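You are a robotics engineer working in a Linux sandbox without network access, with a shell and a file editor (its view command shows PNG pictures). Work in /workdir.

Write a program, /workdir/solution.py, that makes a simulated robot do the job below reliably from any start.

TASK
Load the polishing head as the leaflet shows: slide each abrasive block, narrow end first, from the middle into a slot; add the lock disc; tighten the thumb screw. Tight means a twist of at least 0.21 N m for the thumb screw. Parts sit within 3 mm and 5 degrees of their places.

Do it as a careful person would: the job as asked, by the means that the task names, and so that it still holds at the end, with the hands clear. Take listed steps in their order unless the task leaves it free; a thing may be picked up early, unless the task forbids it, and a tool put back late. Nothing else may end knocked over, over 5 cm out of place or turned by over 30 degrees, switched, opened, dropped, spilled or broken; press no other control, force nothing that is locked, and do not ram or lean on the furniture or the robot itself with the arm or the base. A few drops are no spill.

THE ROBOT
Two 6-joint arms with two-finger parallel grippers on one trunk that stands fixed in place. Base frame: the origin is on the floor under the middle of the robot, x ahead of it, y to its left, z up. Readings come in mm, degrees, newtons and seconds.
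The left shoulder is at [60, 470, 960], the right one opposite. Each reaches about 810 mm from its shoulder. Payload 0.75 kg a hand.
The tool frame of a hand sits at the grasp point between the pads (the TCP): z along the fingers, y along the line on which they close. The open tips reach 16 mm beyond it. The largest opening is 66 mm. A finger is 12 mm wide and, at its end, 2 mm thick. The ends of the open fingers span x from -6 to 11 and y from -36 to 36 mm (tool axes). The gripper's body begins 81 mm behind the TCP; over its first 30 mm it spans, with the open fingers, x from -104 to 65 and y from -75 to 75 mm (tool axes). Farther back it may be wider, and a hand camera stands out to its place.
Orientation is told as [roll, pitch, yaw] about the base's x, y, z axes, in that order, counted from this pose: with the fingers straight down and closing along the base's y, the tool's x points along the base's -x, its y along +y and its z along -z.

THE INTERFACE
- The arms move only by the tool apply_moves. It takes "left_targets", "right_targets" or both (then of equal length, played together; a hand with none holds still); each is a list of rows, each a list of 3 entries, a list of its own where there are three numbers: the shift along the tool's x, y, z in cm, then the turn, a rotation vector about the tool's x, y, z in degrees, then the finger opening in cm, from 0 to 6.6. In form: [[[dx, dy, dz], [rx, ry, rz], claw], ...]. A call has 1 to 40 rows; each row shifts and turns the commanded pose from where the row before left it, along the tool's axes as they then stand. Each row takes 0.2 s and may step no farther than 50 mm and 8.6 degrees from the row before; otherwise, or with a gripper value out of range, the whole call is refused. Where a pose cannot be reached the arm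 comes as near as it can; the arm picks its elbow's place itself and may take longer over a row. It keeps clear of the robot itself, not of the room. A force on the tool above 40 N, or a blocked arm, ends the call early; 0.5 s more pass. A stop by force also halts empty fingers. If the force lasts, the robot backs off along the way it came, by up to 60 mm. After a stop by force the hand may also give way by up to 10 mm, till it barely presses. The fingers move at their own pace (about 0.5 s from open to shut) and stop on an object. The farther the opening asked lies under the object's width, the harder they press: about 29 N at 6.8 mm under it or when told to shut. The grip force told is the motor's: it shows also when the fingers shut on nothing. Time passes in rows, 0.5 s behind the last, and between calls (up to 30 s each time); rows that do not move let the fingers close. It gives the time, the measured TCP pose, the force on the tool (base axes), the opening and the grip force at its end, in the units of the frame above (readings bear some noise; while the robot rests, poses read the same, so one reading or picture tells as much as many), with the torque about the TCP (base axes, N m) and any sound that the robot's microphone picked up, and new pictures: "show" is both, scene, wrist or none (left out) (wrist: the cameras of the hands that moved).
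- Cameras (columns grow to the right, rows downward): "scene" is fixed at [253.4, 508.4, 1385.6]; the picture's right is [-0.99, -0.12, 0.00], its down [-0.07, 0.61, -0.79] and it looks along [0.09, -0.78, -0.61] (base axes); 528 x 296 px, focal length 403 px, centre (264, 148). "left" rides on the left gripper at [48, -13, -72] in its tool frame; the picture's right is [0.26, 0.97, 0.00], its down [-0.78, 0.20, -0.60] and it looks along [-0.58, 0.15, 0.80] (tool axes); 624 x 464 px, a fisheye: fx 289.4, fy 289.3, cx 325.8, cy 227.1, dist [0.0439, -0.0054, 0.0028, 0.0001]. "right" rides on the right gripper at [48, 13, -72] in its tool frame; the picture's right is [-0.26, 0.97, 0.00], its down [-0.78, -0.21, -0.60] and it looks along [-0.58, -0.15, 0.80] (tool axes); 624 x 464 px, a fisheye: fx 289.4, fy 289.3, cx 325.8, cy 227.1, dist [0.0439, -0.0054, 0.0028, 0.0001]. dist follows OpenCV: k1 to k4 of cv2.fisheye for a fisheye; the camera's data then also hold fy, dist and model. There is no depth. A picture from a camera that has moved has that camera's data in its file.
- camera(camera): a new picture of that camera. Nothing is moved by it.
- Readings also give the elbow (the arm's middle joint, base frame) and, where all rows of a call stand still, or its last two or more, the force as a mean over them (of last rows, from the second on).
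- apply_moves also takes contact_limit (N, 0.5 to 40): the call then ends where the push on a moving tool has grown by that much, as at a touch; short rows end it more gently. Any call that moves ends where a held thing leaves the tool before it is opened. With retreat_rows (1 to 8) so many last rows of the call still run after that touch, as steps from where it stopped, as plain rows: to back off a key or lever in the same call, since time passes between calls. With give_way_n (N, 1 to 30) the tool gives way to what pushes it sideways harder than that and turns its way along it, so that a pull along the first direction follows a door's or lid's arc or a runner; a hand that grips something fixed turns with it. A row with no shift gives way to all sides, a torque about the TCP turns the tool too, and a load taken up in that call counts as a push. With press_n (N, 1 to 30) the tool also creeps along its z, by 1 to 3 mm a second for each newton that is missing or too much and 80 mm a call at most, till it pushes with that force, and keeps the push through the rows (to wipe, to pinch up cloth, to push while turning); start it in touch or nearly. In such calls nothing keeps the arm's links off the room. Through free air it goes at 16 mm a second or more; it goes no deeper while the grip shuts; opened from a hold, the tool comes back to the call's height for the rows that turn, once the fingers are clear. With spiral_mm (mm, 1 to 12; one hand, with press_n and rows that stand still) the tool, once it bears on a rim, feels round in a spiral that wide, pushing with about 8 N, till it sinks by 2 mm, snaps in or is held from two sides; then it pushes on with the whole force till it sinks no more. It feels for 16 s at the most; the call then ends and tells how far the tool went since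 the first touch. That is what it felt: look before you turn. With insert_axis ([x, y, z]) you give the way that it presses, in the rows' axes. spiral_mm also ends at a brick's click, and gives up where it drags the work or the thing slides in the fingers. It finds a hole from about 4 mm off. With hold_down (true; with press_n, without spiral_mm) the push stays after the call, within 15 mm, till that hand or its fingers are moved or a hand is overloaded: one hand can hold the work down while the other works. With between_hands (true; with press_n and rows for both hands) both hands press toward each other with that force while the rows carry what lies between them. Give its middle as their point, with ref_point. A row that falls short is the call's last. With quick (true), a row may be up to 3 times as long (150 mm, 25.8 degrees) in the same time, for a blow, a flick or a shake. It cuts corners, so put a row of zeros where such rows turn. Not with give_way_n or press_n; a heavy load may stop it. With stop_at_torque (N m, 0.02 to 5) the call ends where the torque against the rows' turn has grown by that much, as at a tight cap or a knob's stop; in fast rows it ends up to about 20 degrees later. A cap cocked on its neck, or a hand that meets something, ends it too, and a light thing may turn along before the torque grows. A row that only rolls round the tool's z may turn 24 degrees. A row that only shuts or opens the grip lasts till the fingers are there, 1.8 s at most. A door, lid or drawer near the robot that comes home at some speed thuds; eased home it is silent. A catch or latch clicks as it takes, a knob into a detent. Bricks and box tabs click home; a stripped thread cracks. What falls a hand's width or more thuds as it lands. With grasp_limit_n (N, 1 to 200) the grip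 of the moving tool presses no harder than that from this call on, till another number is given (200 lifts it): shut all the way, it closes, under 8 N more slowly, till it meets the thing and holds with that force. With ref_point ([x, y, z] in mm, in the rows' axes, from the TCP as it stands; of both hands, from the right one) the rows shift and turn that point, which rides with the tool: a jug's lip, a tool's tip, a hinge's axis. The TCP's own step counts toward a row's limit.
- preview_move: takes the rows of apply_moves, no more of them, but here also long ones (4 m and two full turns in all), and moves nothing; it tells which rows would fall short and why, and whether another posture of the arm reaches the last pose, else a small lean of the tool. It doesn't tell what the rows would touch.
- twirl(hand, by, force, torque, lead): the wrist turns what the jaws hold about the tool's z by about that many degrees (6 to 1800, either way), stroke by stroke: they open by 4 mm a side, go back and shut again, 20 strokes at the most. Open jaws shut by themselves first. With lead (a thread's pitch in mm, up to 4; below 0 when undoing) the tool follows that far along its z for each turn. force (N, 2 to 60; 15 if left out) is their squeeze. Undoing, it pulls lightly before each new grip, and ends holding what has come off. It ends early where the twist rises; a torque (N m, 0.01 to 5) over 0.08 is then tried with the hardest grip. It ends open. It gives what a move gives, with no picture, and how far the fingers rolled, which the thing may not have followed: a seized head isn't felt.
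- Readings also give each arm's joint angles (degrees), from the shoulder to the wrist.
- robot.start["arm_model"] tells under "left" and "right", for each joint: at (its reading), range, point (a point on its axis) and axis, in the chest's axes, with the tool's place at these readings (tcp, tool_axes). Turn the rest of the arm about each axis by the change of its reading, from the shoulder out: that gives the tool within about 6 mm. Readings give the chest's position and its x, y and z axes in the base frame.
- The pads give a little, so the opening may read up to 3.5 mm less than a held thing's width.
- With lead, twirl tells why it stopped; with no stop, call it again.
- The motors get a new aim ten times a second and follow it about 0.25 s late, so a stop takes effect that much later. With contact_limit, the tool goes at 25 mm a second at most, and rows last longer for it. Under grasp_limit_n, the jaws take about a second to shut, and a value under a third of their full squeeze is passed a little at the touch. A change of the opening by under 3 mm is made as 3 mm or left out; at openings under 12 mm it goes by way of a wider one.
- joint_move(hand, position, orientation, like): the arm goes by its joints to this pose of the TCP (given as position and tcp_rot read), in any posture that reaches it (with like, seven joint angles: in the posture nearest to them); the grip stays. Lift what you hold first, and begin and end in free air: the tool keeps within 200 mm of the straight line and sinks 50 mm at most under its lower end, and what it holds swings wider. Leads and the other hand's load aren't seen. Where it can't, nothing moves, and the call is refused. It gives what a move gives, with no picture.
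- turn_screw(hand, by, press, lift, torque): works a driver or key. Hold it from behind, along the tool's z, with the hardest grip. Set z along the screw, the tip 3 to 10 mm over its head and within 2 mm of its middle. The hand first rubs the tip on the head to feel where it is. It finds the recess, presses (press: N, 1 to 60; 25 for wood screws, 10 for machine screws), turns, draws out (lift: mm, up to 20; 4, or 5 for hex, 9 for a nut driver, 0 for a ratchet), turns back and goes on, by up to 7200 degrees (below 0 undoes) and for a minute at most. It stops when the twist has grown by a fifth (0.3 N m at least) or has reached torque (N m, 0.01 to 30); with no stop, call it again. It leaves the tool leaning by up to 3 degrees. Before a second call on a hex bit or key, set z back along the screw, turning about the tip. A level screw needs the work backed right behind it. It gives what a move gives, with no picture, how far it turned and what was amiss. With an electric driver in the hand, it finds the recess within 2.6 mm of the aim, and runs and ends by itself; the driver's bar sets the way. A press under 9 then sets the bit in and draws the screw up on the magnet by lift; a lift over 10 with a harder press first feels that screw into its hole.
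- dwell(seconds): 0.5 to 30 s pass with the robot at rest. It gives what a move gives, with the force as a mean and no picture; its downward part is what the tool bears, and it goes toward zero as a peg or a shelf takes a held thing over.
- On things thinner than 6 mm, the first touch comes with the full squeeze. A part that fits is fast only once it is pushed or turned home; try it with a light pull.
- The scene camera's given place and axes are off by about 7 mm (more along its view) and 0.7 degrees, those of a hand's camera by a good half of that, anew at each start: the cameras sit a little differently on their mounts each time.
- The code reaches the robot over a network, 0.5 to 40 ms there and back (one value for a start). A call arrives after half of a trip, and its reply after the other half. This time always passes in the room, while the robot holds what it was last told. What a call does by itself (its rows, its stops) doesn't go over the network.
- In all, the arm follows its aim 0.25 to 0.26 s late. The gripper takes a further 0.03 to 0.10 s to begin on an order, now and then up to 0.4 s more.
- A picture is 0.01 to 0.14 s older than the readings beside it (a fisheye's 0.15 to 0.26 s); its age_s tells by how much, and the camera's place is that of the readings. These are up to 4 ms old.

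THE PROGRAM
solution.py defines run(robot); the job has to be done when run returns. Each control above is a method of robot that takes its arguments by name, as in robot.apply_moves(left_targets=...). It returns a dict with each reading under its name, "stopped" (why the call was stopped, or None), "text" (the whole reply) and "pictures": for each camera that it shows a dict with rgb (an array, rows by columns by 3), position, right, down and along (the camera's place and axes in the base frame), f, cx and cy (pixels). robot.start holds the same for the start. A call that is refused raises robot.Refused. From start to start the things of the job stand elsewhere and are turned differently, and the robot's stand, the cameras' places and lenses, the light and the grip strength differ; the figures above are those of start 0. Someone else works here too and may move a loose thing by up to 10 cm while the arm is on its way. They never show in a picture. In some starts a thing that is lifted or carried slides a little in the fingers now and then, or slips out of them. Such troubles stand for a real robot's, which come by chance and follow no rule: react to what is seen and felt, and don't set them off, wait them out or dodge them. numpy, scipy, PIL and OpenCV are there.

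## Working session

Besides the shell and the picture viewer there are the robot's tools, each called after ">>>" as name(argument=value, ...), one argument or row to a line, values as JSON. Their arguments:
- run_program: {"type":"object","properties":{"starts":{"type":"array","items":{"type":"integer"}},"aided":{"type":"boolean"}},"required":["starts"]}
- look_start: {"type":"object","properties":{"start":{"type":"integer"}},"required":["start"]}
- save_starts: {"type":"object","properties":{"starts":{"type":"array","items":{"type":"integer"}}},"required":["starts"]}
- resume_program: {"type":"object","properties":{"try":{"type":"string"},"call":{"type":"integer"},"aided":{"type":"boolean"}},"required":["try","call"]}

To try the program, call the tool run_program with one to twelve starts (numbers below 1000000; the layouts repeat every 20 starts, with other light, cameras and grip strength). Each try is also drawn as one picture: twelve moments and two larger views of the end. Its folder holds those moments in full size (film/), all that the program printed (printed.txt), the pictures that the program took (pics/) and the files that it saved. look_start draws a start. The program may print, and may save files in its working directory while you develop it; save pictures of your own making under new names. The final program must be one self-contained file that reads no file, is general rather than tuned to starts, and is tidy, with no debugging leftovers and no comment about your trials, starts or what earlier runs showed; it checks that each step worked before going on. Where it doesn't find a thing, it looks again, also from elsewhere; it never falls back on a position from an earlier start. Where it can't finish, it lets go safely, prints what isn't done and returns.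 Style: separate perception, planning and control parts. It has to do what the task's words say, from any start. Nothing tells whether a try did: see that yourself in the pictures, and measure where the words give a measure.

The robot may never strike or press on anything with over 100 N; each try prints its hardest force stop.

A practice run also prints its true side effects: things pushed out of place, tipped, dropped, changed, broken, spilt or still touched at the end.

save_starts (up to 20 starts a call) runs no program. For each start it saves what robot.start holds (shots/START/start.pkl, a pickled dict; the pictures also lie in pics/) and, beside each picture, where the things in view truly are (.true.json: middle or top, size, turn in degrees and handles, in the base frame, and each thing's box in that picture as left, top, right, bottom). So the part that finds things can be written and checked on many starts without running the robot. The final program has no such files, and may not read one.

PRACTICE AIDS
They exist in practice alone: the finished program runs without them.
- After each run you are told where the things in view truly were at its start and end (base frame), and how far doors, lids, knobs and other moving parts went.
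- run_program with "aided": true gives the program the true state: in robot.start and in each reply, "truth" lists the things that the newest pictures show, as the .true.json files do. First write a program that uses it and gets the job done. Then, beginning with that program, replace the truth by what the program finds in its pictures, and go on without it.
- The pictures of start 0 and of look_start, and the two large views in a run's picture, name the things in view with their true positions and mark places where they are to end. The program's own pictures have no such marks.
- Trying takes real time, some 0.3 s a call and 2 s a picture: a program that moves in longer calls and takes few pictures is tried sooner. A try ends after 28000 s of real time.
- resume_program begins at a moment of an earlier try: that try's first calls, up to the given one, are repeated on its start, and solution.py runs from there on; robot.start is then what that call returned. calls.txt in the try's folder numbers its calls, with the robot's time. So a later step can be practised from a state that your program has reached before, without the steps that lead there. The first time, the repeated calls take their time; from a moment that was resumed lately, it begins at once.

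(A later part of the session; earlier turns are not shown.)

```bash
cd /workdir; cat src/g_control.py
```

```text
# ======================================================================================
# Control
# ======================================================================================

class Setback(Exception):
    """A step did not work out; it may work at another try."""


class Friction:
    """Kalman filter for how far the joints trail their command.

    A moving joint trails by the centre of its dead band plus or minus half its width. The
    filter also corrects the commanded pose, which is known only roughly after a stop.
    """

    CENTRE = np.array([0, -0.5, 0.2, 0.2, -0.2, 0])
    SCATTER = np.array([0.08, 0.15, 0.25, 0.15, 0.25, 0.2])

    def __init__(self):
        self.centre = self.CENTRE
        self.half = np.array([0.25, 0.75, 0.3, 0.12, 0.1, 0.25])
        self.covariance = np.diag(np.r_[np.zeros(6), np.full(6, 0.3), 0.3 * self.half] ** 2)

    def lead(self, directions):
        return self.centre + directions * self.half

    def doubt_command(self, jacobian, degrees=0.5):
        self.covariance[:6], self.covariance[:, :6] = 0, 0
        self.covariance[:6, :6] = degrees ** 2 * jacobian @ jacobian.T

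    def doubt_load(self):
        self.covariance[6:12, 6:12] += np.diag([0, 0.5, 0.3, 0.1, 0.1, 0]) ** 2

    def learn(self, jacobian, trail, directions, travel):
        """Take in the trail after a free move; returns the correction of the commanded pose."""
        drift = np.r_[np.zeros(6), np.full(6, min(0.03 + 0.01 * travel, 0.25)), np.full(6, 0.005)]
        self.covariance += np.diag(drift ** 2)
        moved = directions != 0
        slopes = np.c_[-inv(jacobian), np.eye(6), np.diag(directions)][moved]
        surprise = (trail - self.lead(directions))[moved]

        def variance():
            return slopes @ self.covariance @ slopes.T + np.diag(self.SCATTER[moved] ** 2)

        if (surprise ** 2 > np.maximum(16 * variance().diagonal(), 4)).any():
            note("  surprise", surprise)
            self.doubt_command(jacobian, np.abs(surprise).max())
        gain = self.covariance @ slopes.T @ inv(variance())
        change = gain @ surprise
        self.covariance -= gain @ slopes @ self.covariance
        self.centre = np.clip(self.centre + change[6:12], self.CENTRE - 2.5, self.CENTRE + 2.5)
        self.half = np.clip(self.half + change[12:], 0.02, 1.5)
        return nudge(change[:6])


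@dataclass
class Load:
    """What a hand holds: a part, its pose in the tool frame, and its width between the pads."""
    part: Part
    pose: np.ndarray
    width: float


class Arm:
    """One arm with its camera. Poses and joint angles are true ones: readings plus offsets."""

    def __init__(self, robot, hand):
        self.robot, self.hand, self.chain = robot, hand, Chain(hand)
        self.load = None
        self.offsets = np.zeros(6)
        self.friction = Friction()
        self.picture = robot.start["pictures"][hand]
        self.lens = Lens(self.picture)
        self.mount = None
        self.reply = robot.start
        self.opening = self.ajar = FULL_OPENING
        self.restart_command()

    @property
    def reading(self):
        pose = shift(*self.reply[f"{self.hand}_position"])
        pose[:3, :3] = Rotation.from_euler("xyz", self.reply[f"{self.hand}_tcp_rot"], degrees=True).as_matrix()
        return self.chain.inverse(pose @ DOWN @ inv(TCP_IN_TOOL))

    @property
    def joints(self):
        return self.reading + self.offsets

    @property
    def tool(self):
        return self.chain.forward(self.joints)

    @property
    def width(self):
        return self.reply[f"{self.hand}_gripper_width"]

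    @property
    def twist(self):
        """Torque that the wrist gives about the tool's z, the joint's own friction included."""
        return -self.tool[:3, 2] @ self.reply[f"{self.hand}_wrist_torque"]

    def slack(self, tool):
        """Degrees left to the nearest joint limit or to the trunk at a pose; negative if out of reach."""
        joints = self.chain.inverse(tool) - self.offsets
        return min((joints - Chain.LOW).min(), (Chain.HIGH - joints).min(), trunk_room(tool) / 2 - 4)

    def restart_command(self):
        self.command = self.chain.forward(self.reading + self.friction.centre)
        self.friction.doubt_command(self.chain.jacobian(self.reading))

    def send(self, commands, pause, **options):
        """Run the commanded poses as rows, then stand still for pause rows."""
        steps = []
        for goal in commands:
            at, to = self.command @ TCP_IN_TOOL, goal @ TCP_IN_TOOL
            whole = step_between(at, to)
            for parts in range(int(max(norm(whole[:3]) / 48, norm(whole[3:]) / 8.4)) + 1, 0, -1):
                steps.append(step_between(at, to) / parts)
                at = at @ nudge(steps[-1])
            self.command = goal
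        rows = [[list(step[:3] / 10), list(step[3:]), self.opening / 10] for step in steps + [np.zeros(6)] * pause]
        short = False
        for first in range(0, len(rows), 40):
            try:
                self.reply = self.robot.apply_moves(**{f"{self.hand}_targets": rows[first:first + 40]}, **options)
            except self.robot.Refused as refusal:
                self.restart_command()
                raise Setback(f"a move of the {self.hand} arm was refused: {refusal}")
            if self.reply["stopped"]:
                self.restart_command()
                raise Setback(f"the {self.hand} arm was stopped: {self.reply['stopped']}")
            short |= "out of reach" in self.reply["text"]
        if short:
            self.restart_command()

    def follow(self, path, push=None, **options):
        """Run a path of joint angles, each joint led by its dead band.

        In touch with something, push is how far the command lies beyond the path.
        """
        start = self.joints
        at, directions, commands = start.copy(), np.zeros(6), []

        def command(joints):
            if push is not None:
                joints = self.chain.inverse(shift(*push) @ self.chain.forward(joints))
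            aim = joints - self.offsets + self.friction.lead(directions)
            return self.chain.forward(np.clip(aim, Chain.LOW - (2, 2, 7, 2, 4, 3), Chain.HIGH + 2))

        for joints in path:
            moving = np.abs(joints - at) > 0.025
            fresh = (moving & (directions == 0)).any()
            directions[moving] = np.sign(joints - at)[moving]
            if fresh:
                commands.append(command(at))
            at[moving] = joints[moving]
            commands.append(command(joints))
        self.send(commands, 1, **options)
        if push is None:
            crept = self.joints - start
            directions = np.where((directions == 0) & (np.abs(crept) > 0.1), np.sign(crept), directions)
            aim = self.chain.inverse(self.command)
            self.command = self.friction.learn(self.chain.jacobian(aim), aim - self.reading, directions,
                                               np.abs(crept).max()) @ self.command

    def line(self, goal, pace=25.0, push=None):
        self.follow([self.chain.inverse(tool) for tool in straight(self.tool, goal, pace)], push)

    def settle(self, goal, within, weights=(1, 1, 0.6, 1, 1, 1)):
        """Close in on a goal by the readings. Every joint that moves adds scatter, so few do."""
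        for _ in range(8):
            joints, tool = self.joints, self.tool
            miss = step_between(tool, goal) * weights
            if norm(miss) < within:
                break
            slopes = np.array([step_between(tool, self.chain.forward(joints + 0.1 * axis)) * weights / 0.1
                               for axis in np.eye(6)]).T
            steps = [np.linalg.lstsq(slopes * used, miss, rcond=None)[0] * used for used in product((0, 1), repeat=6)]
            step = min(steps[1:], key=lambda step: norm(slopes @ step - miss) ** 2
                       + 0.06 ** 2 * norm(slopes[:, step != 0]) ** 2 + 0.05 * norm(step) ** 2)
            self.follow([joints + 0.6 * step, joints + step])

    def relax(self):
        """Take the load off the motors where the arm stands."""
        self.follow([self.joints], push=np.zeros(3))

    def open(self, opening=None):
        """Open the fingers so far, or as far as they were open before."""
        self.opening = self.ajar = float(opening or self.ajar)
        self.send([], 2)

    def shut(self, force=200):
        self.opening = 0.0
        self.send([], 2, grasp_limit_n=force)

    def snap(self):
        self.send([], 1, show="wrist")
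        self.picture = self.reply["pictures"][self.hand]
        return self.picture

    @property
    def held(self):
        """The load as a body in the base frame, in a list."""
        return [(self.load.part.kind.shape, self.tool @ self.load.pose)] if self.load else []

    def view(self):
        return View(self.lens, self.picture, self.tool, self.mount, self.width)

    def look(self):
        self.snap()
        return self.view()


class Wrist:
    """Turns a knob with a grasp on it, and feels the twist."""

    SEATED, ENOUGH, AIM = 0.11, 0.27, 0.35    # N m
    RUNNING_GRIP = 18                         # N; the pads slip before they can strain the thread

    def __init__(self, arm, grasp):
        self.arm, self.grasp = arm, grasp
        self.rolled = self.friction = self.hardest = 0.0

    def roll(self, angle, push=None):
        """Turn the hand clockwise about the knob's axis."""
        knob = self.arm.tool @ inv(self.grasp.pose)
        self.arm.follow([self.arm.chain.inverse(knob @ turn("z", -share * angle) @ self.grasp.pose)
                         for share in eased(abs(angle) / 8)], push)
        self.rolled += angle

    def feel_friction(self):
        """Read the wrist's own friction while the open hand turns."""
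        readings = []
        for _ in range(8):
            self.roll(5)
            readings.append(self.arm.twist)
        self.friction = np.mean(readings[1:])
        note("  friction", np.array(readings))

    def feel_twist(self):
        """The twist on the knob; one that may mean something is read three times."""
        readings = [self.arm.twist - self.friction]
        while readings[0] > self.SEATED and len(readings) < 3:
            self.arm.send([], 1)
            readings.append(self.arm.twist - self.friction)
        return np.mean(readings)

    def stroke(self, length):
        """Grip and turn: briskly while the screw runs free, in small but growing steps once it bears."""
        self.rolled, bearing, felt = 0.0, self.hardest > self.SEATED, [0.0]
        self.arm.shut(200 if bearing else self.RUNNING_GRIP)
        if abs(self.arm.width - self.grasp.width) > 4:
            raise Setback("the fingers did not shut on the knob")
        while self.rolled < length and max(felt) < self.AIM and sum(twist > self.ENOUGH for twist in felt) < 4:
            step = min(3 + 0.5 * sum(twist > self.SEATED for twist in felt), 8) if bearing else 25
            self.roll(min(step, length - self.rolled + 1), push=(0, 0, -1))
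            felt.append(self.feel_twist())
            if bearing != (felt[-1] > self.SEATED):
                bearing = not bearing
                self.arm.shut(200 if bearing else self.RUNNING_GRIP)
        self.hardest = max(self.hardest, *felt)
        note("  stroke", np.array(felt), self.arm.width)
```

```bash
cd /workdir; cat src/h_job.py
```

```text
# ======================================================================================
# The job
# ======================================================================================

def note(*words):
    pass


class Job:
    def __init__(self, robot):
        self.left, self.right = Arm(robot, "left"), Arm(robot, "right")
        self.scene = self.planner = None
        self.working = self.left
        self.calibrated = self.tight = False
        self.holder_home = None

    # ---- moving and looking ----

    def use(self, arm):
        """Move the other arm out of the way."""
        if self.working is not arm:
            self.go(self.working, rest_pose(self.working))
            self.working = arm
            arm.send([], 1)

    def go(self, arm, goal):
        if self.planner:
            for leg in self.planner.route(arm, goal):
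                arm.follow(leg)
        else:
            arm.line(goal, 35.0)

    def look_around(self, arm):
        view = arm.look()
        self.scene.see_parts(view, arm.held)
        return view

    def first_sight(self):
        """Look down from above the workspace until the head is seen."""
        arm = self.right
        self.use(arm)
        x, y, z = arm.chain.shoulder
        for ahead, across in ((340, 320), (420, 320), (300, 440), (420, 180), (260, 260)):
            self.go(arm, shift(x + ahead, y + across, z + 10) @ DOWN)
            pictures = [arm.picture, arm.snap()]
            arm.mount = find_mount(arm.lens, arm.hand, pictures, arm.width)
            fit = find_head(arm.view(), np.arange(z - 290, z - 100, 15))
            if fit:
                return fit.pose
        raise Setback("the polishing head was not found")

    def get_bearings(self):
        """Look at the head from several sides with each arm, and calibrate the arms by it."""
        head = self.first_sight()
        self.scene = Scene(shift(*head[:3, 3]) @ turn("z", yaw_of(head)))
        self.planner = Planner(self.scene)
        arms, sightings = {arm.hand: arm for arm in (self.right, self.left)}, []
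        for hand, arm in arms.items():
            self.use(arm)
            pictures = [arm.picture]
            for stance in ((190, 35, 25, 0), (140, 0, 20, 70), (190, -35, 25, 0), (150, 0, 10, -70), (115, 0, 0, 0),
                           (230, 0, 30, 0), (170, 20, 10, 30), (170, -20, 10, -30)):
                tool = viewpoint(arm, head[:3, 3], *stance)
                if tool is None or sum(sighting[0] == hand for sighting in sightings) == 5:
                    continue
                self.go(arm, tool)
                pictures.append(arm.snap())
                if arm.mount is None:
                    arm.mount = find_mount(arm.lens, hand, pictures, arm.width)
                view = arm.view()
                fit = find_head(view, head[2, 3] + np.array([-15, 0, 15]))
                if fit:
                    sightings.append((hand, arm.reading, inv(view.camera) @ fit.pose))
            if sum(sighting[0] == hand for sighting in sightings) < 3:
                raise Setback(f"the {hand} camera did not see the head well enough")
        offsets, mounts, head = calibrate({hand: arm.chain for hand, arm in arms.items()},
                                          {hand: arm.mount for hand, arm in arms.items()}, sightings)
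        for hand, arm in arms.items():
            arm.offsets, arm.mount = offsets[hand], mounts[hand]
        self.scene = Scene(head)
        self.planner = Planner(self.scene)
        self.calibrated = True
        note("calibrated", offsets, head[:3, 3], yaw_of(head))
        self.survey(self.all_found)

    def all_found(self):
        parts = self.scene.parts + [arm.load.part for arm in (self.left, self.right) if arm.load]
        return all(sum(part.kind is kind for part in parts) >= self.scene.loose(kind) for kind in KINDS)

    def survey(self, done):
        """Look round the head, in widening rounds, until done() says that enough has been seen."""
        rounds = [(200, bearing, 0) for bearing in (105, 150, 195, 240, 280)] + [(0, 0, 0)]
        rounds += [(270, bearing, spin) for spin in (40, -40) for bearing in (280, 245, 210, 175, 140, 105, 80)]
        for radius, bearing, spin in rounds:
            if done():
                return True
            target = self.scene.head[:3, 3] + carry(turn("z", bearing), [radius, 0, -PLATE_HEIGHT])
            arm = self.left if target[1] > 0 else self.right
            tool = viewpoint(arm, target, 210, spin=spin)
            if tool is not None:
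                self.use(arm)
                self.go(arm, tool)
                self.look_around(arm)
        return done()

    def look_at_head(self, arm):
        view = arm.look()
        if not self.scene.see_head(view, arm.held):
            raise Setback("the head is not in sight")
        return view

    def look_for_head(self, arm):
        """Find the head again from farther off, in case it has been moved."""
        for side in (0, 35, -35):
            tool = viewpoint(arm, self.scene.head[:3, 3], 210, side, 15)
            if tool is not None:
                self.go(arm, tool)
                if self.scene.see_head(arm.look(), arm.held):
                    return

    def check_load(self, arm, view):
        """Measure anew how the hand holds its load."""
        load = arm.load
        if abs(arm.width - load.width) > 6:
            raise Setback(f"the {load.part.kind.name} has left the fingers")
        fit = find_held(view, load.part.kind.shape, load.pose, self.scene.bodies())
        note("  held", step_between(load.pose, inv(view.tool) @ fit.pose), round(fit.score, 2), fit.count, arm.width)
        if fit.score > 0.35:
            load.pose = inv(view.tool) @ fit.pose

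    def measure(self, arm):
        """Look at the head and the arm's load; returns the load's pose in the head's frame."""
        view = self.look_at_head(arm)
        if DISCS in self.scene.mounted:
            self.scene.see_mounted(view, DISCS, arm.held)
        self.check_load(arm, view)
        return inv(self.scene.head) @ arm.tool @ arm.load.pose

    def looks_at_head(self, arm):
        """Views of the head: from where the arm is, then from either side."""
        yield self.look_at_head(arm)
        for side in (25, -25):
            tool = viewpoint(arm, self.scene.head[:3, 3], 150, side, 20)
            if tool is not None:
                self.go(arm, tool)
                yield self.look_at_head(arm)

    def locate(self, part, views):
        """Where a part stands on the head, in the head's frame, by the first of the views that shows it."""
        for view in views:
            seen = fit_part(view, part.kind, part.pose, self.scene.bodies(part))
            if seen:
                part.update(seen)
                return inv(self.scene.head) @ part.pose
        raise Setback(f"the {part.kind.name} is not where it should be")

    # ---- handling ----

    def take(self, plan):
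        """Look closely, and shut the fingers on the part. False if the scene is not as planned."""
        arm, part, grasp = plan.arm, plan.part, plan.grasp
        note("take", arm.hand, part.kind.name, part.pose[:3, 3], round(yaw_of(part.pose)), "lead", round(part.lead, 2), "spin", round(yaw_of(grasp.pose @ DOWN)), "lean", round(tilt_of(grasp.pose @ DOWN)), plan.spot is not None and plan.spot[:2, 3])
        self.use(arm)
        self.go(arm, shift(z=HOVER) @ part.pose @ grasp.pose)
        arm.open(grasp.opening)
        for rise, within in ((HOVER, 15), (0, 5)):
            before = part.pose
            view = self.look_around(arm) if rise else arm.look()
            seen = part in self.scene.parts and fit_part(view, part.kind, part.pose, self.scene.bodies(part),
                                                         expected=not rise)
            if seen:
                part.update(seen)
            moved = step_between(before, part.pose)
            note("  seen", bool(seen), moved, round(part.lead, 2))
            if not seen or norm(moved) > within or self.planner.cost(arm, grasp, part.pose, part, -1) == np.inf:
                if not rise:
                    arm.line(shift(z=HOVER) @ arm.tool)
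                if not seen:
                    self.planner.failed.append(grasp)
                    self.scene.upset = True
                return False
            goal = part.pose @ grasp.pose
            if rise:
                arm.settle(shift(z=rise) @ goal, 4.0)
            if apart(arm.tool, goal) < 6:
                arm.line(goal, 15.0)
                arm.settle(goal, 1.5 if rise else 0.9)
            if apart(arm.tool, goal) > 5 or arm.tool[2, 3] > goal[2, 3] + 8:
                self.planner.failed.append(grasp)
                raise Setback(f"the hand did not get to the {part.kind.name}")
        arm.shut()
        held = inv(arm.tool) @ part.pose
        note("  shut", arm.width, step_between(inv(grasp.pose), held))
        if abs(arm.width - grasp.width) > 5:
            self.planner.failed.append(grasp)
            raise Setback(f"the fingers did not shut on the {part.kind.name}")
        if part.kind is HOLDERS and self.holder_home is None:
            self.holder_home = part.pose
        self.scene.lift(part)
        self.planner.failed.clear()
        arm.friction.doubt_load()
        arm.load = Load(part, shift(y=-carry(held, grasp.pose[:3, 3])[1]) @ held, arm.width)
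        return True

    def release(self, arm):
        """Let go of the load where it is, and lift the hand clear. Returns the part."""
        part = arm.load.part
        part.pose = arm.tool @ arm.load.pose
        arm.relax()
        arm.load = None
        arm.open()
        arm.friction.doubt_load()
        self.scene.parts.append(part)
        arm.line(shift(z=HOVER) @ arm.tool, 15.0)
        return part

    def set_down(self, arm, spot):
        """Set the held part down at a pose on the table, and see how it has come to rest."""
        self.go(arm, shift(z=20) @ spot @ inv(arm.load.pose))
        self.check_load(arm, self.look_around(arm))
        goal = spot @ inv(arm.load.pose)
        if arm.slack(goal) < -1.5 or self.planner.clearance(goal, arm.width, load=arm.load) < -5:
            raise Setback("the place on the table cannot be used")
        arm.line(goal, 6.0, push=(0, 0, -4))
        note("  down", step_between(goal, arm.tool))
        self.release(arm).pose = spot
        self.scene.upset |= bool(tilt_of(spot) > 1)
        self.look_around(arm)

    def put_aside(self, arm):
        """Set the held part down on any free spot, so that it can be taken anew."""
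        spot = self.planner.lay_aside(arm, self.right)
        if spot is None:
            raise Setback("no place was found for the held part")
        self.set_down(arm, spot)

    def fetch(self, kind, takers, goals):
        """Get a part of a kind into a taker's hand; returns the arm and the handiest of the goals on the head."""
        scene, planner = self.scene, self.planner
        for _ in range(10):
            arm, poses = self.working, [scene.head @ goal for goal in goals]
            if arm.load:
                pose = planner.handiest(arm, poses) if arm in takers and arm.load.part.kind is kind else None
                if pose is not None:
                    return arm, inv(scene.head) @ pose
                self.put_aside(arm)
            if not self.survey(lambda: scene.of_kind(kind)):
                raise Setback(f"no {kind.name} was found")
            parts = list(filter(scene.is_on_plate, scene.of_kind(kind))) or scene.of_kind(kind)
            plan = planner.fetch((self.left, self.right), takers, parts, poses)
            if plan is None and scene.holder_of(parts[0]):
                plan = planner.bring_holder(self.left, self.right, parts[0], poses)
            if plan is None:
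                raise Setback(f"no {kind.name} is within reach")
            if self.take(plan) and plan.spot is not None:
                self.set_down(plan.arm, plan.spot)
        raise Setback(f"no {kind.name} could be taken")

    def tool_for(self, arm, place):
        """The tool's pose that puts the arm's load at a place in the head's frame."""
        tool = self.scene.head @ place @ inv(arm.load.pose)
        if arm.slack(tool) < -2.5:
            raise Setback("the part lies in the fingers so that its place is out of reach")
        return tool

    def hover(self, arm, place, height):
        """Carry the load to above a place on the head, and look."""
        self.go(arm, self.tool_for(arm, shift(z=height) @ place))
        self.measure(arm)
        note("  above", step_between(place, inv(self.scene.head) @ arm.tool @ arm.load.pose))

    def align(self, arm, place, across, upward=2.0, turned=2.0):
        """Bring the load to a place in the head's frame, by sight. Less is asked for at each further try."""
        for leeway in (1, 1, 1.2, 1.5, 2):
            goal = self.tool_for(arm, place)
            arm.line(goal, 8.0)
            arm.settle(goal, 0.7 * across * leeway)
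            miss = step_between(place, self.measure(arm))
            note("  aligned", miss)
            if max(norm(miss[:2]) / across, abs(miss[2]) / upward, norm(miss[3:]) / turned) < leeway:
                return
        raise Setback("the part could not be lined up")

    # ---- the blocks ----

    def load_block(self):
        angle = next(angle for angle in slot_angles(self.scene.head) if angle not in self.scene.filled)
        for block, slot in product(self.scene.of_kind(BLOCKS), range(0, 360, 60)):
            if slot not in self.scene.filled and stands_before(inv(self.scene.head) @ block.pose, slot):
                return self.slide_home(block, slot)
        return self.slide_home(self.place_block(angle), angle)

    def place_block(self, angle):
        """Stand a block in the middle of the head, with its narrow end toward a slot."""
        arm, place = self.fetch(BLOCKS, [self.right], [in_slot(angle, SLIDE_START)])
        self.hover(arm, place, 35)
        self.align(arm, shift(z=4) @ place, 1.8, 3, 3)
        arm.line(self.tool_for(arm, shift(z=-1.5) @ place), 3.0, push=(0, 0, 0))
        note("  down", step_between(place, inv(self.scene.head) @ arm.tool @ arm.load.pose))
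        block = self.release(arm)
        block.pose, block.lead = self.scene.head @ place, 1.0
        return block

    def slide_home(self, block, angle):
        """Push a block that stands before or in its slot up to the stop."""
        arm, scene = self.right, self.scene
        radius = apart(block.pose, scene.head)
        ends = [scene.head @ in_slot(angle, r) for r in (radius - RUN_UP, SEAT_RADIUS + 3)]
        pushes = self.planner.suited(arm, PUSHES, ends, block, max)
        if not pushes:
            raise Setback("the slot is out of reach")
        push = pushes[0][1]
        note("  push", pushes[0][0], step_between(np.eye(4), push.pose @ DOWN))

        def tool_at(radius, height=0.0):
            return scene.head @ in_slot(angle, radius, height) @ push.pose

        def see_radius():
            seen = self.locate(block, [self.look_at_head(arm)])
            note("  block", step_between(in_slot(angle, SEAT_RADIUS), seen))
            if not stands_before(seen, angle):
                raise Setback("the block does not stand in line with its slot")
            return norm(seen[:2, 3])

        self.use(arm)
        self.go(arm, tool_at(radius - RUN_UP, 35))
        arm.open(push.opening)
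        radius = see_radius()
        for beyond in (3, 6, 9):
            if radius > SEAT_RADIUS - 1:
                break
            arm.settle(tool_at(radius - RUN_UP, 35), 2.5)
            arm.line(tool_at(radius - RUN_UP, 2), 10.0)
            arm.settle(tool_at(see_radius() - RUN_UP, 2), 1.8)
            arm.line(tool_at(SEAT_RADIUS + beyond, -1), 5.0, push=(0, 0, 0))
            note("  pushed", step_between(in_slot(angle, SEAT_RADIUS), inv(scene.head) @ arm.tool @ inv(push.pose)), arm.reply["right_force"])
            block.pose = scene.head @ in_slot(angle, SEAT_RADIUS - 1)
            arm.line(tool_at(SEAT_RADIUS - RUN_UP), 5.0)
            arm.line(tool_at(SEAT_RADIUS - RUN_UP, 35), 12.0)
            radius = see_radius()
        if radius < SEAT_RADIUS - 1.5:
            raise Setback("the block did not slide home")
        scene.parts.remove(block)
        scene.filled += (angle,)

    # ---- the disc and the screw ----

    def add_disc(self):
        arm, place = self.fetch(DISCS, [self.right], any_way_round(np.eye(4)))
        self.hover(arm, place, 60)
        for height, across in ((42, 1.3), (32, 2.0), (10, 1.0), (0.5, 0.7)):
            self.align(arm, shift(z=height) @ place, across, 1.5)
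        disc = self.release(arm)
        seen = self.locate(disc, self.looks_at_head(arm))
        note("  disc", step_between(place, seen))
        if norm(seen[:2, 3]) > 3 or seen[2, 3] > 2:
            raise Setback("the disc does not lie flat between the blocks")
        self.scene.parts.remove(disc)
        self.scene.mounted[DISCS] = seen

    def add_screw(self):
        """Stand the screw in the disc's hole. A tip that misses it slides aside; the next try slides across it."""
        scene = self.scene
        arm, place = self.fetch(SCREWS, [self.left, self.right], any_way_round(shift(z=SHANK_LENGTH + 6), 10))
        place = shift(z=-6) @ place

        def over_disc(height):
            return shift(*scene.mounted[DISCS][:2, 3], height) @ place

        self.hover(arm, place, HUB_HEIGHT + 30)
        slide = np.zeros(2)
        for aside in [(0, 0)] * 3 + list(circle(1.4, 6)):
            aim = aside - np.clip(slide / 2, -2, 2)
            self.align(arm, shift(*aim) @ over_disc(HUB_HEIGHT + 3), 1.2, turned=2.5)
            arm.line(self.tool_for(arm, shift(*aim) @ over_disc(HUB_HEIGHT - 9)), 3.0, push=(0, 0, 0))
            tip = carry(self.measure(arm), [0, 0, -SHANK_LENGTH]) - scene.mounted[DISCS][:3, 3]
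            note("  tip", tip)
            if tip[2] < HUB_HEIGHT - 3:
                break
            slide = tip[:2] - aim
        else:
            raise Setback("the screw did not go into the disc's hole")
        arm.line(self.tool_for(arm, shift(z=-5) @ place), 4.0, push=(0, 0, 0))
        note("  down", step_between(place, inv(self.scene.head) @ arm.tool @ arm.load.pose))
        screw = self.release(arm)
        screw.pose = scene.head @ over_disc(0)
        seen = self.locate(screw, self.looks_at_head(arm))
        note("  screw", step_between(place, seen))
        if norm(seen[:2, 3]) > 4.5 or seen[2, 3] > SHANK_LENGTH + 3:
            raise Setback("the screw does not stand in the disc's hole")
        scene.parts.remove(screw)
        scene.mounted[SCREWS] = seen

    def tighten(self):
        """Turn the knob clockwise, stroke by stroke, until the wrist feels it tight."""
        arm, scene = self.right, self.scene

        def knob():
            x, y, z = scene.head[:3, 3]
            return shift(x, y, z + scene.mounted[SCREWS][2, 3]) @ turn("z", bearing_of(arm, scene.head[:3, 3]))

        def find_knob():
            if not any(scene.see_mounted(view, SCREWS) for view in self.looks_at_head(arm)):
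                del scene.mounted[SCREWS]
                raise Setback("the screw is not in its place")
            note("  knob", scene.mounted[SCREWS][:3, 3])

        grasp, half = self.planner.stroke(arm, knob())
        if grasp is None:
            raise Setback("the knob is out of reach")
        self.use(arm)
        self.go(arm, shift(z=HOVER) @ knob() @ turn("z", half) @ grasp.pose)
        arm.open(grasp.opening)
        wrist = Wrist(arm, grasp)
        wrist.feel_friction()
        wrist.roll(-wrist.rolled)
        find_knob()
        self.go(arm, knob() @ turn("z", half) @ grasp.pose)
        for _ in range(1500 // half):
            scene.see_mounted(self.look_at_head(arm), SCREWS)
            note("  knob", scene.mounted[SCREWS][:3, 3])
            arm.settle(knob() @ turn("z", half) @ grasp.pose, 1.0)
            wrist.stroke(2 * half)
            arm.open()
            if wrist.hardest > Wrist.ENOUGH:
                break
            wrist.roll(-wrist.rolled)
        arm.line(shift(z=HOVER) @ arm.tool, 15.0)
        find_knob()
        if wrist.hardest < Wrist.ENOUGH or scene.mounted[SCREWS][2, 3] > HUB_HEIGHT + 3.5:
            raise Setback("the screw did not come tight on the disc")
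        self.tight = True

    def return_holder(self):
        scene, home, arm = self.scene, self.holder_home, self.left
        if not self.survey(lambda: arm.load or scene.of_kind(HOLDERS)):
            raise Setback("the screw holder was not found")
        if not arm.load:
            holder = min(scene.of_kind(HOLDERS), key=lambda part: apart(part.pose, home))
            if apart(holder.pose, home) < 12 and abs(wrap(yaw_of(holder.pose) - yaw_of(home))) < 10:
                self.holder_home = None
                return
            suited = self.planner.suited(arm, GRASPS[HOLDERS], [home], holder)
            grasp = self.planner.best(arm, suited, holder.pose, holder)[1]
            if grasp is None or not self.take(Plan(arm, holder, grasp)):
                raise Setback("the screw holder could not be taken")
        self.set_down(arm, home)

    # ---- the whole ----

    def open_steps(self):
        """What is still to do, in order: a description and a method for each step."""
        if not self.calibrated:
            return [("finding the head, and all that follows", self.get_bearings)]
        scene = self.scene
        steps = [("sliding a block into its slot", self.load_block)] * scene.loose(BLOCKS)
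        steps += [("adding the lock disc", self.add_disc)] * scene.loose(DISCS)
        steps += [("setting in the thumb screw", self.add_screw)] * scene.loose(SCREWS)
        steps += [("tightening the thumb screw", self.tighten)] * (not self.tight)
        return steps + [("putting the screw holder back", self.return_holder)] * (self.holder_home is not None)

    def come_clear(self):
        """Open an empty hand, and lift it above the parts."""
        arm = self.working
        arm.send([], 3)
        if arm.load and abs(arm.width - arm.load.width) > 6:
            arm.load = None
            arm.friction.doubt_load()
        if not arm.load:
            arm.open()
        if self.calibrated:
            arm.line(shift(z=max(0.0, self.scene.table + 120 - arm.tool[2, 3])) @ arm.tool, 12.0)

    def recover(self, setbacks):
        """Come clear after so many setbacks in a row, and see how things stand."""
        self.come_clear()
        if not self.calibrated:
            return
        arm, self.scene.upset = self.working, True
        self.look_around(arm)
        if setbacks % 2 == 0:
            self.look_for_head(arm)
        if arm.load and setbacks % 2 == 0:
            self.put_aside(arm)
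        if not arm.load:
            self.survey(self.all_found)

    def work(self):
        setbacks = 0
        for _ in range(40):
            if setbacks > 6 or not self.open_steps():
                break
            try:
                if setbacks:
                    self.recover(setbacks)
                self.open_steps()[0][1]()
                self.scene.upset = any(tilt_of(part.pose) > 4 for part in self.scene.parts) or not self.all_found()
                setbacks = 0
            except (Setback, ValueError) as setback:    # a fit that breaks down raises a ValueError
                print(f"Setback: {setback}")
                setbacks += 1

    def withdraw(self):
        """Set down what is still held, and take the hands away."""
        arm = self.working
        for step in (self.come_clear, lambda: arm.load and self.put_aside(arm), lambda: self.go(arm, rest_pose(arm))):
            try:
                step()
            except Setback as setback:
                print(f"Setback: {setback}")


def run(robot):
    job = Job(robot)
    job.work()
    job.withdraw()
    for description, _ in job.open_steps():
        print(f"Not done: {description}")
```

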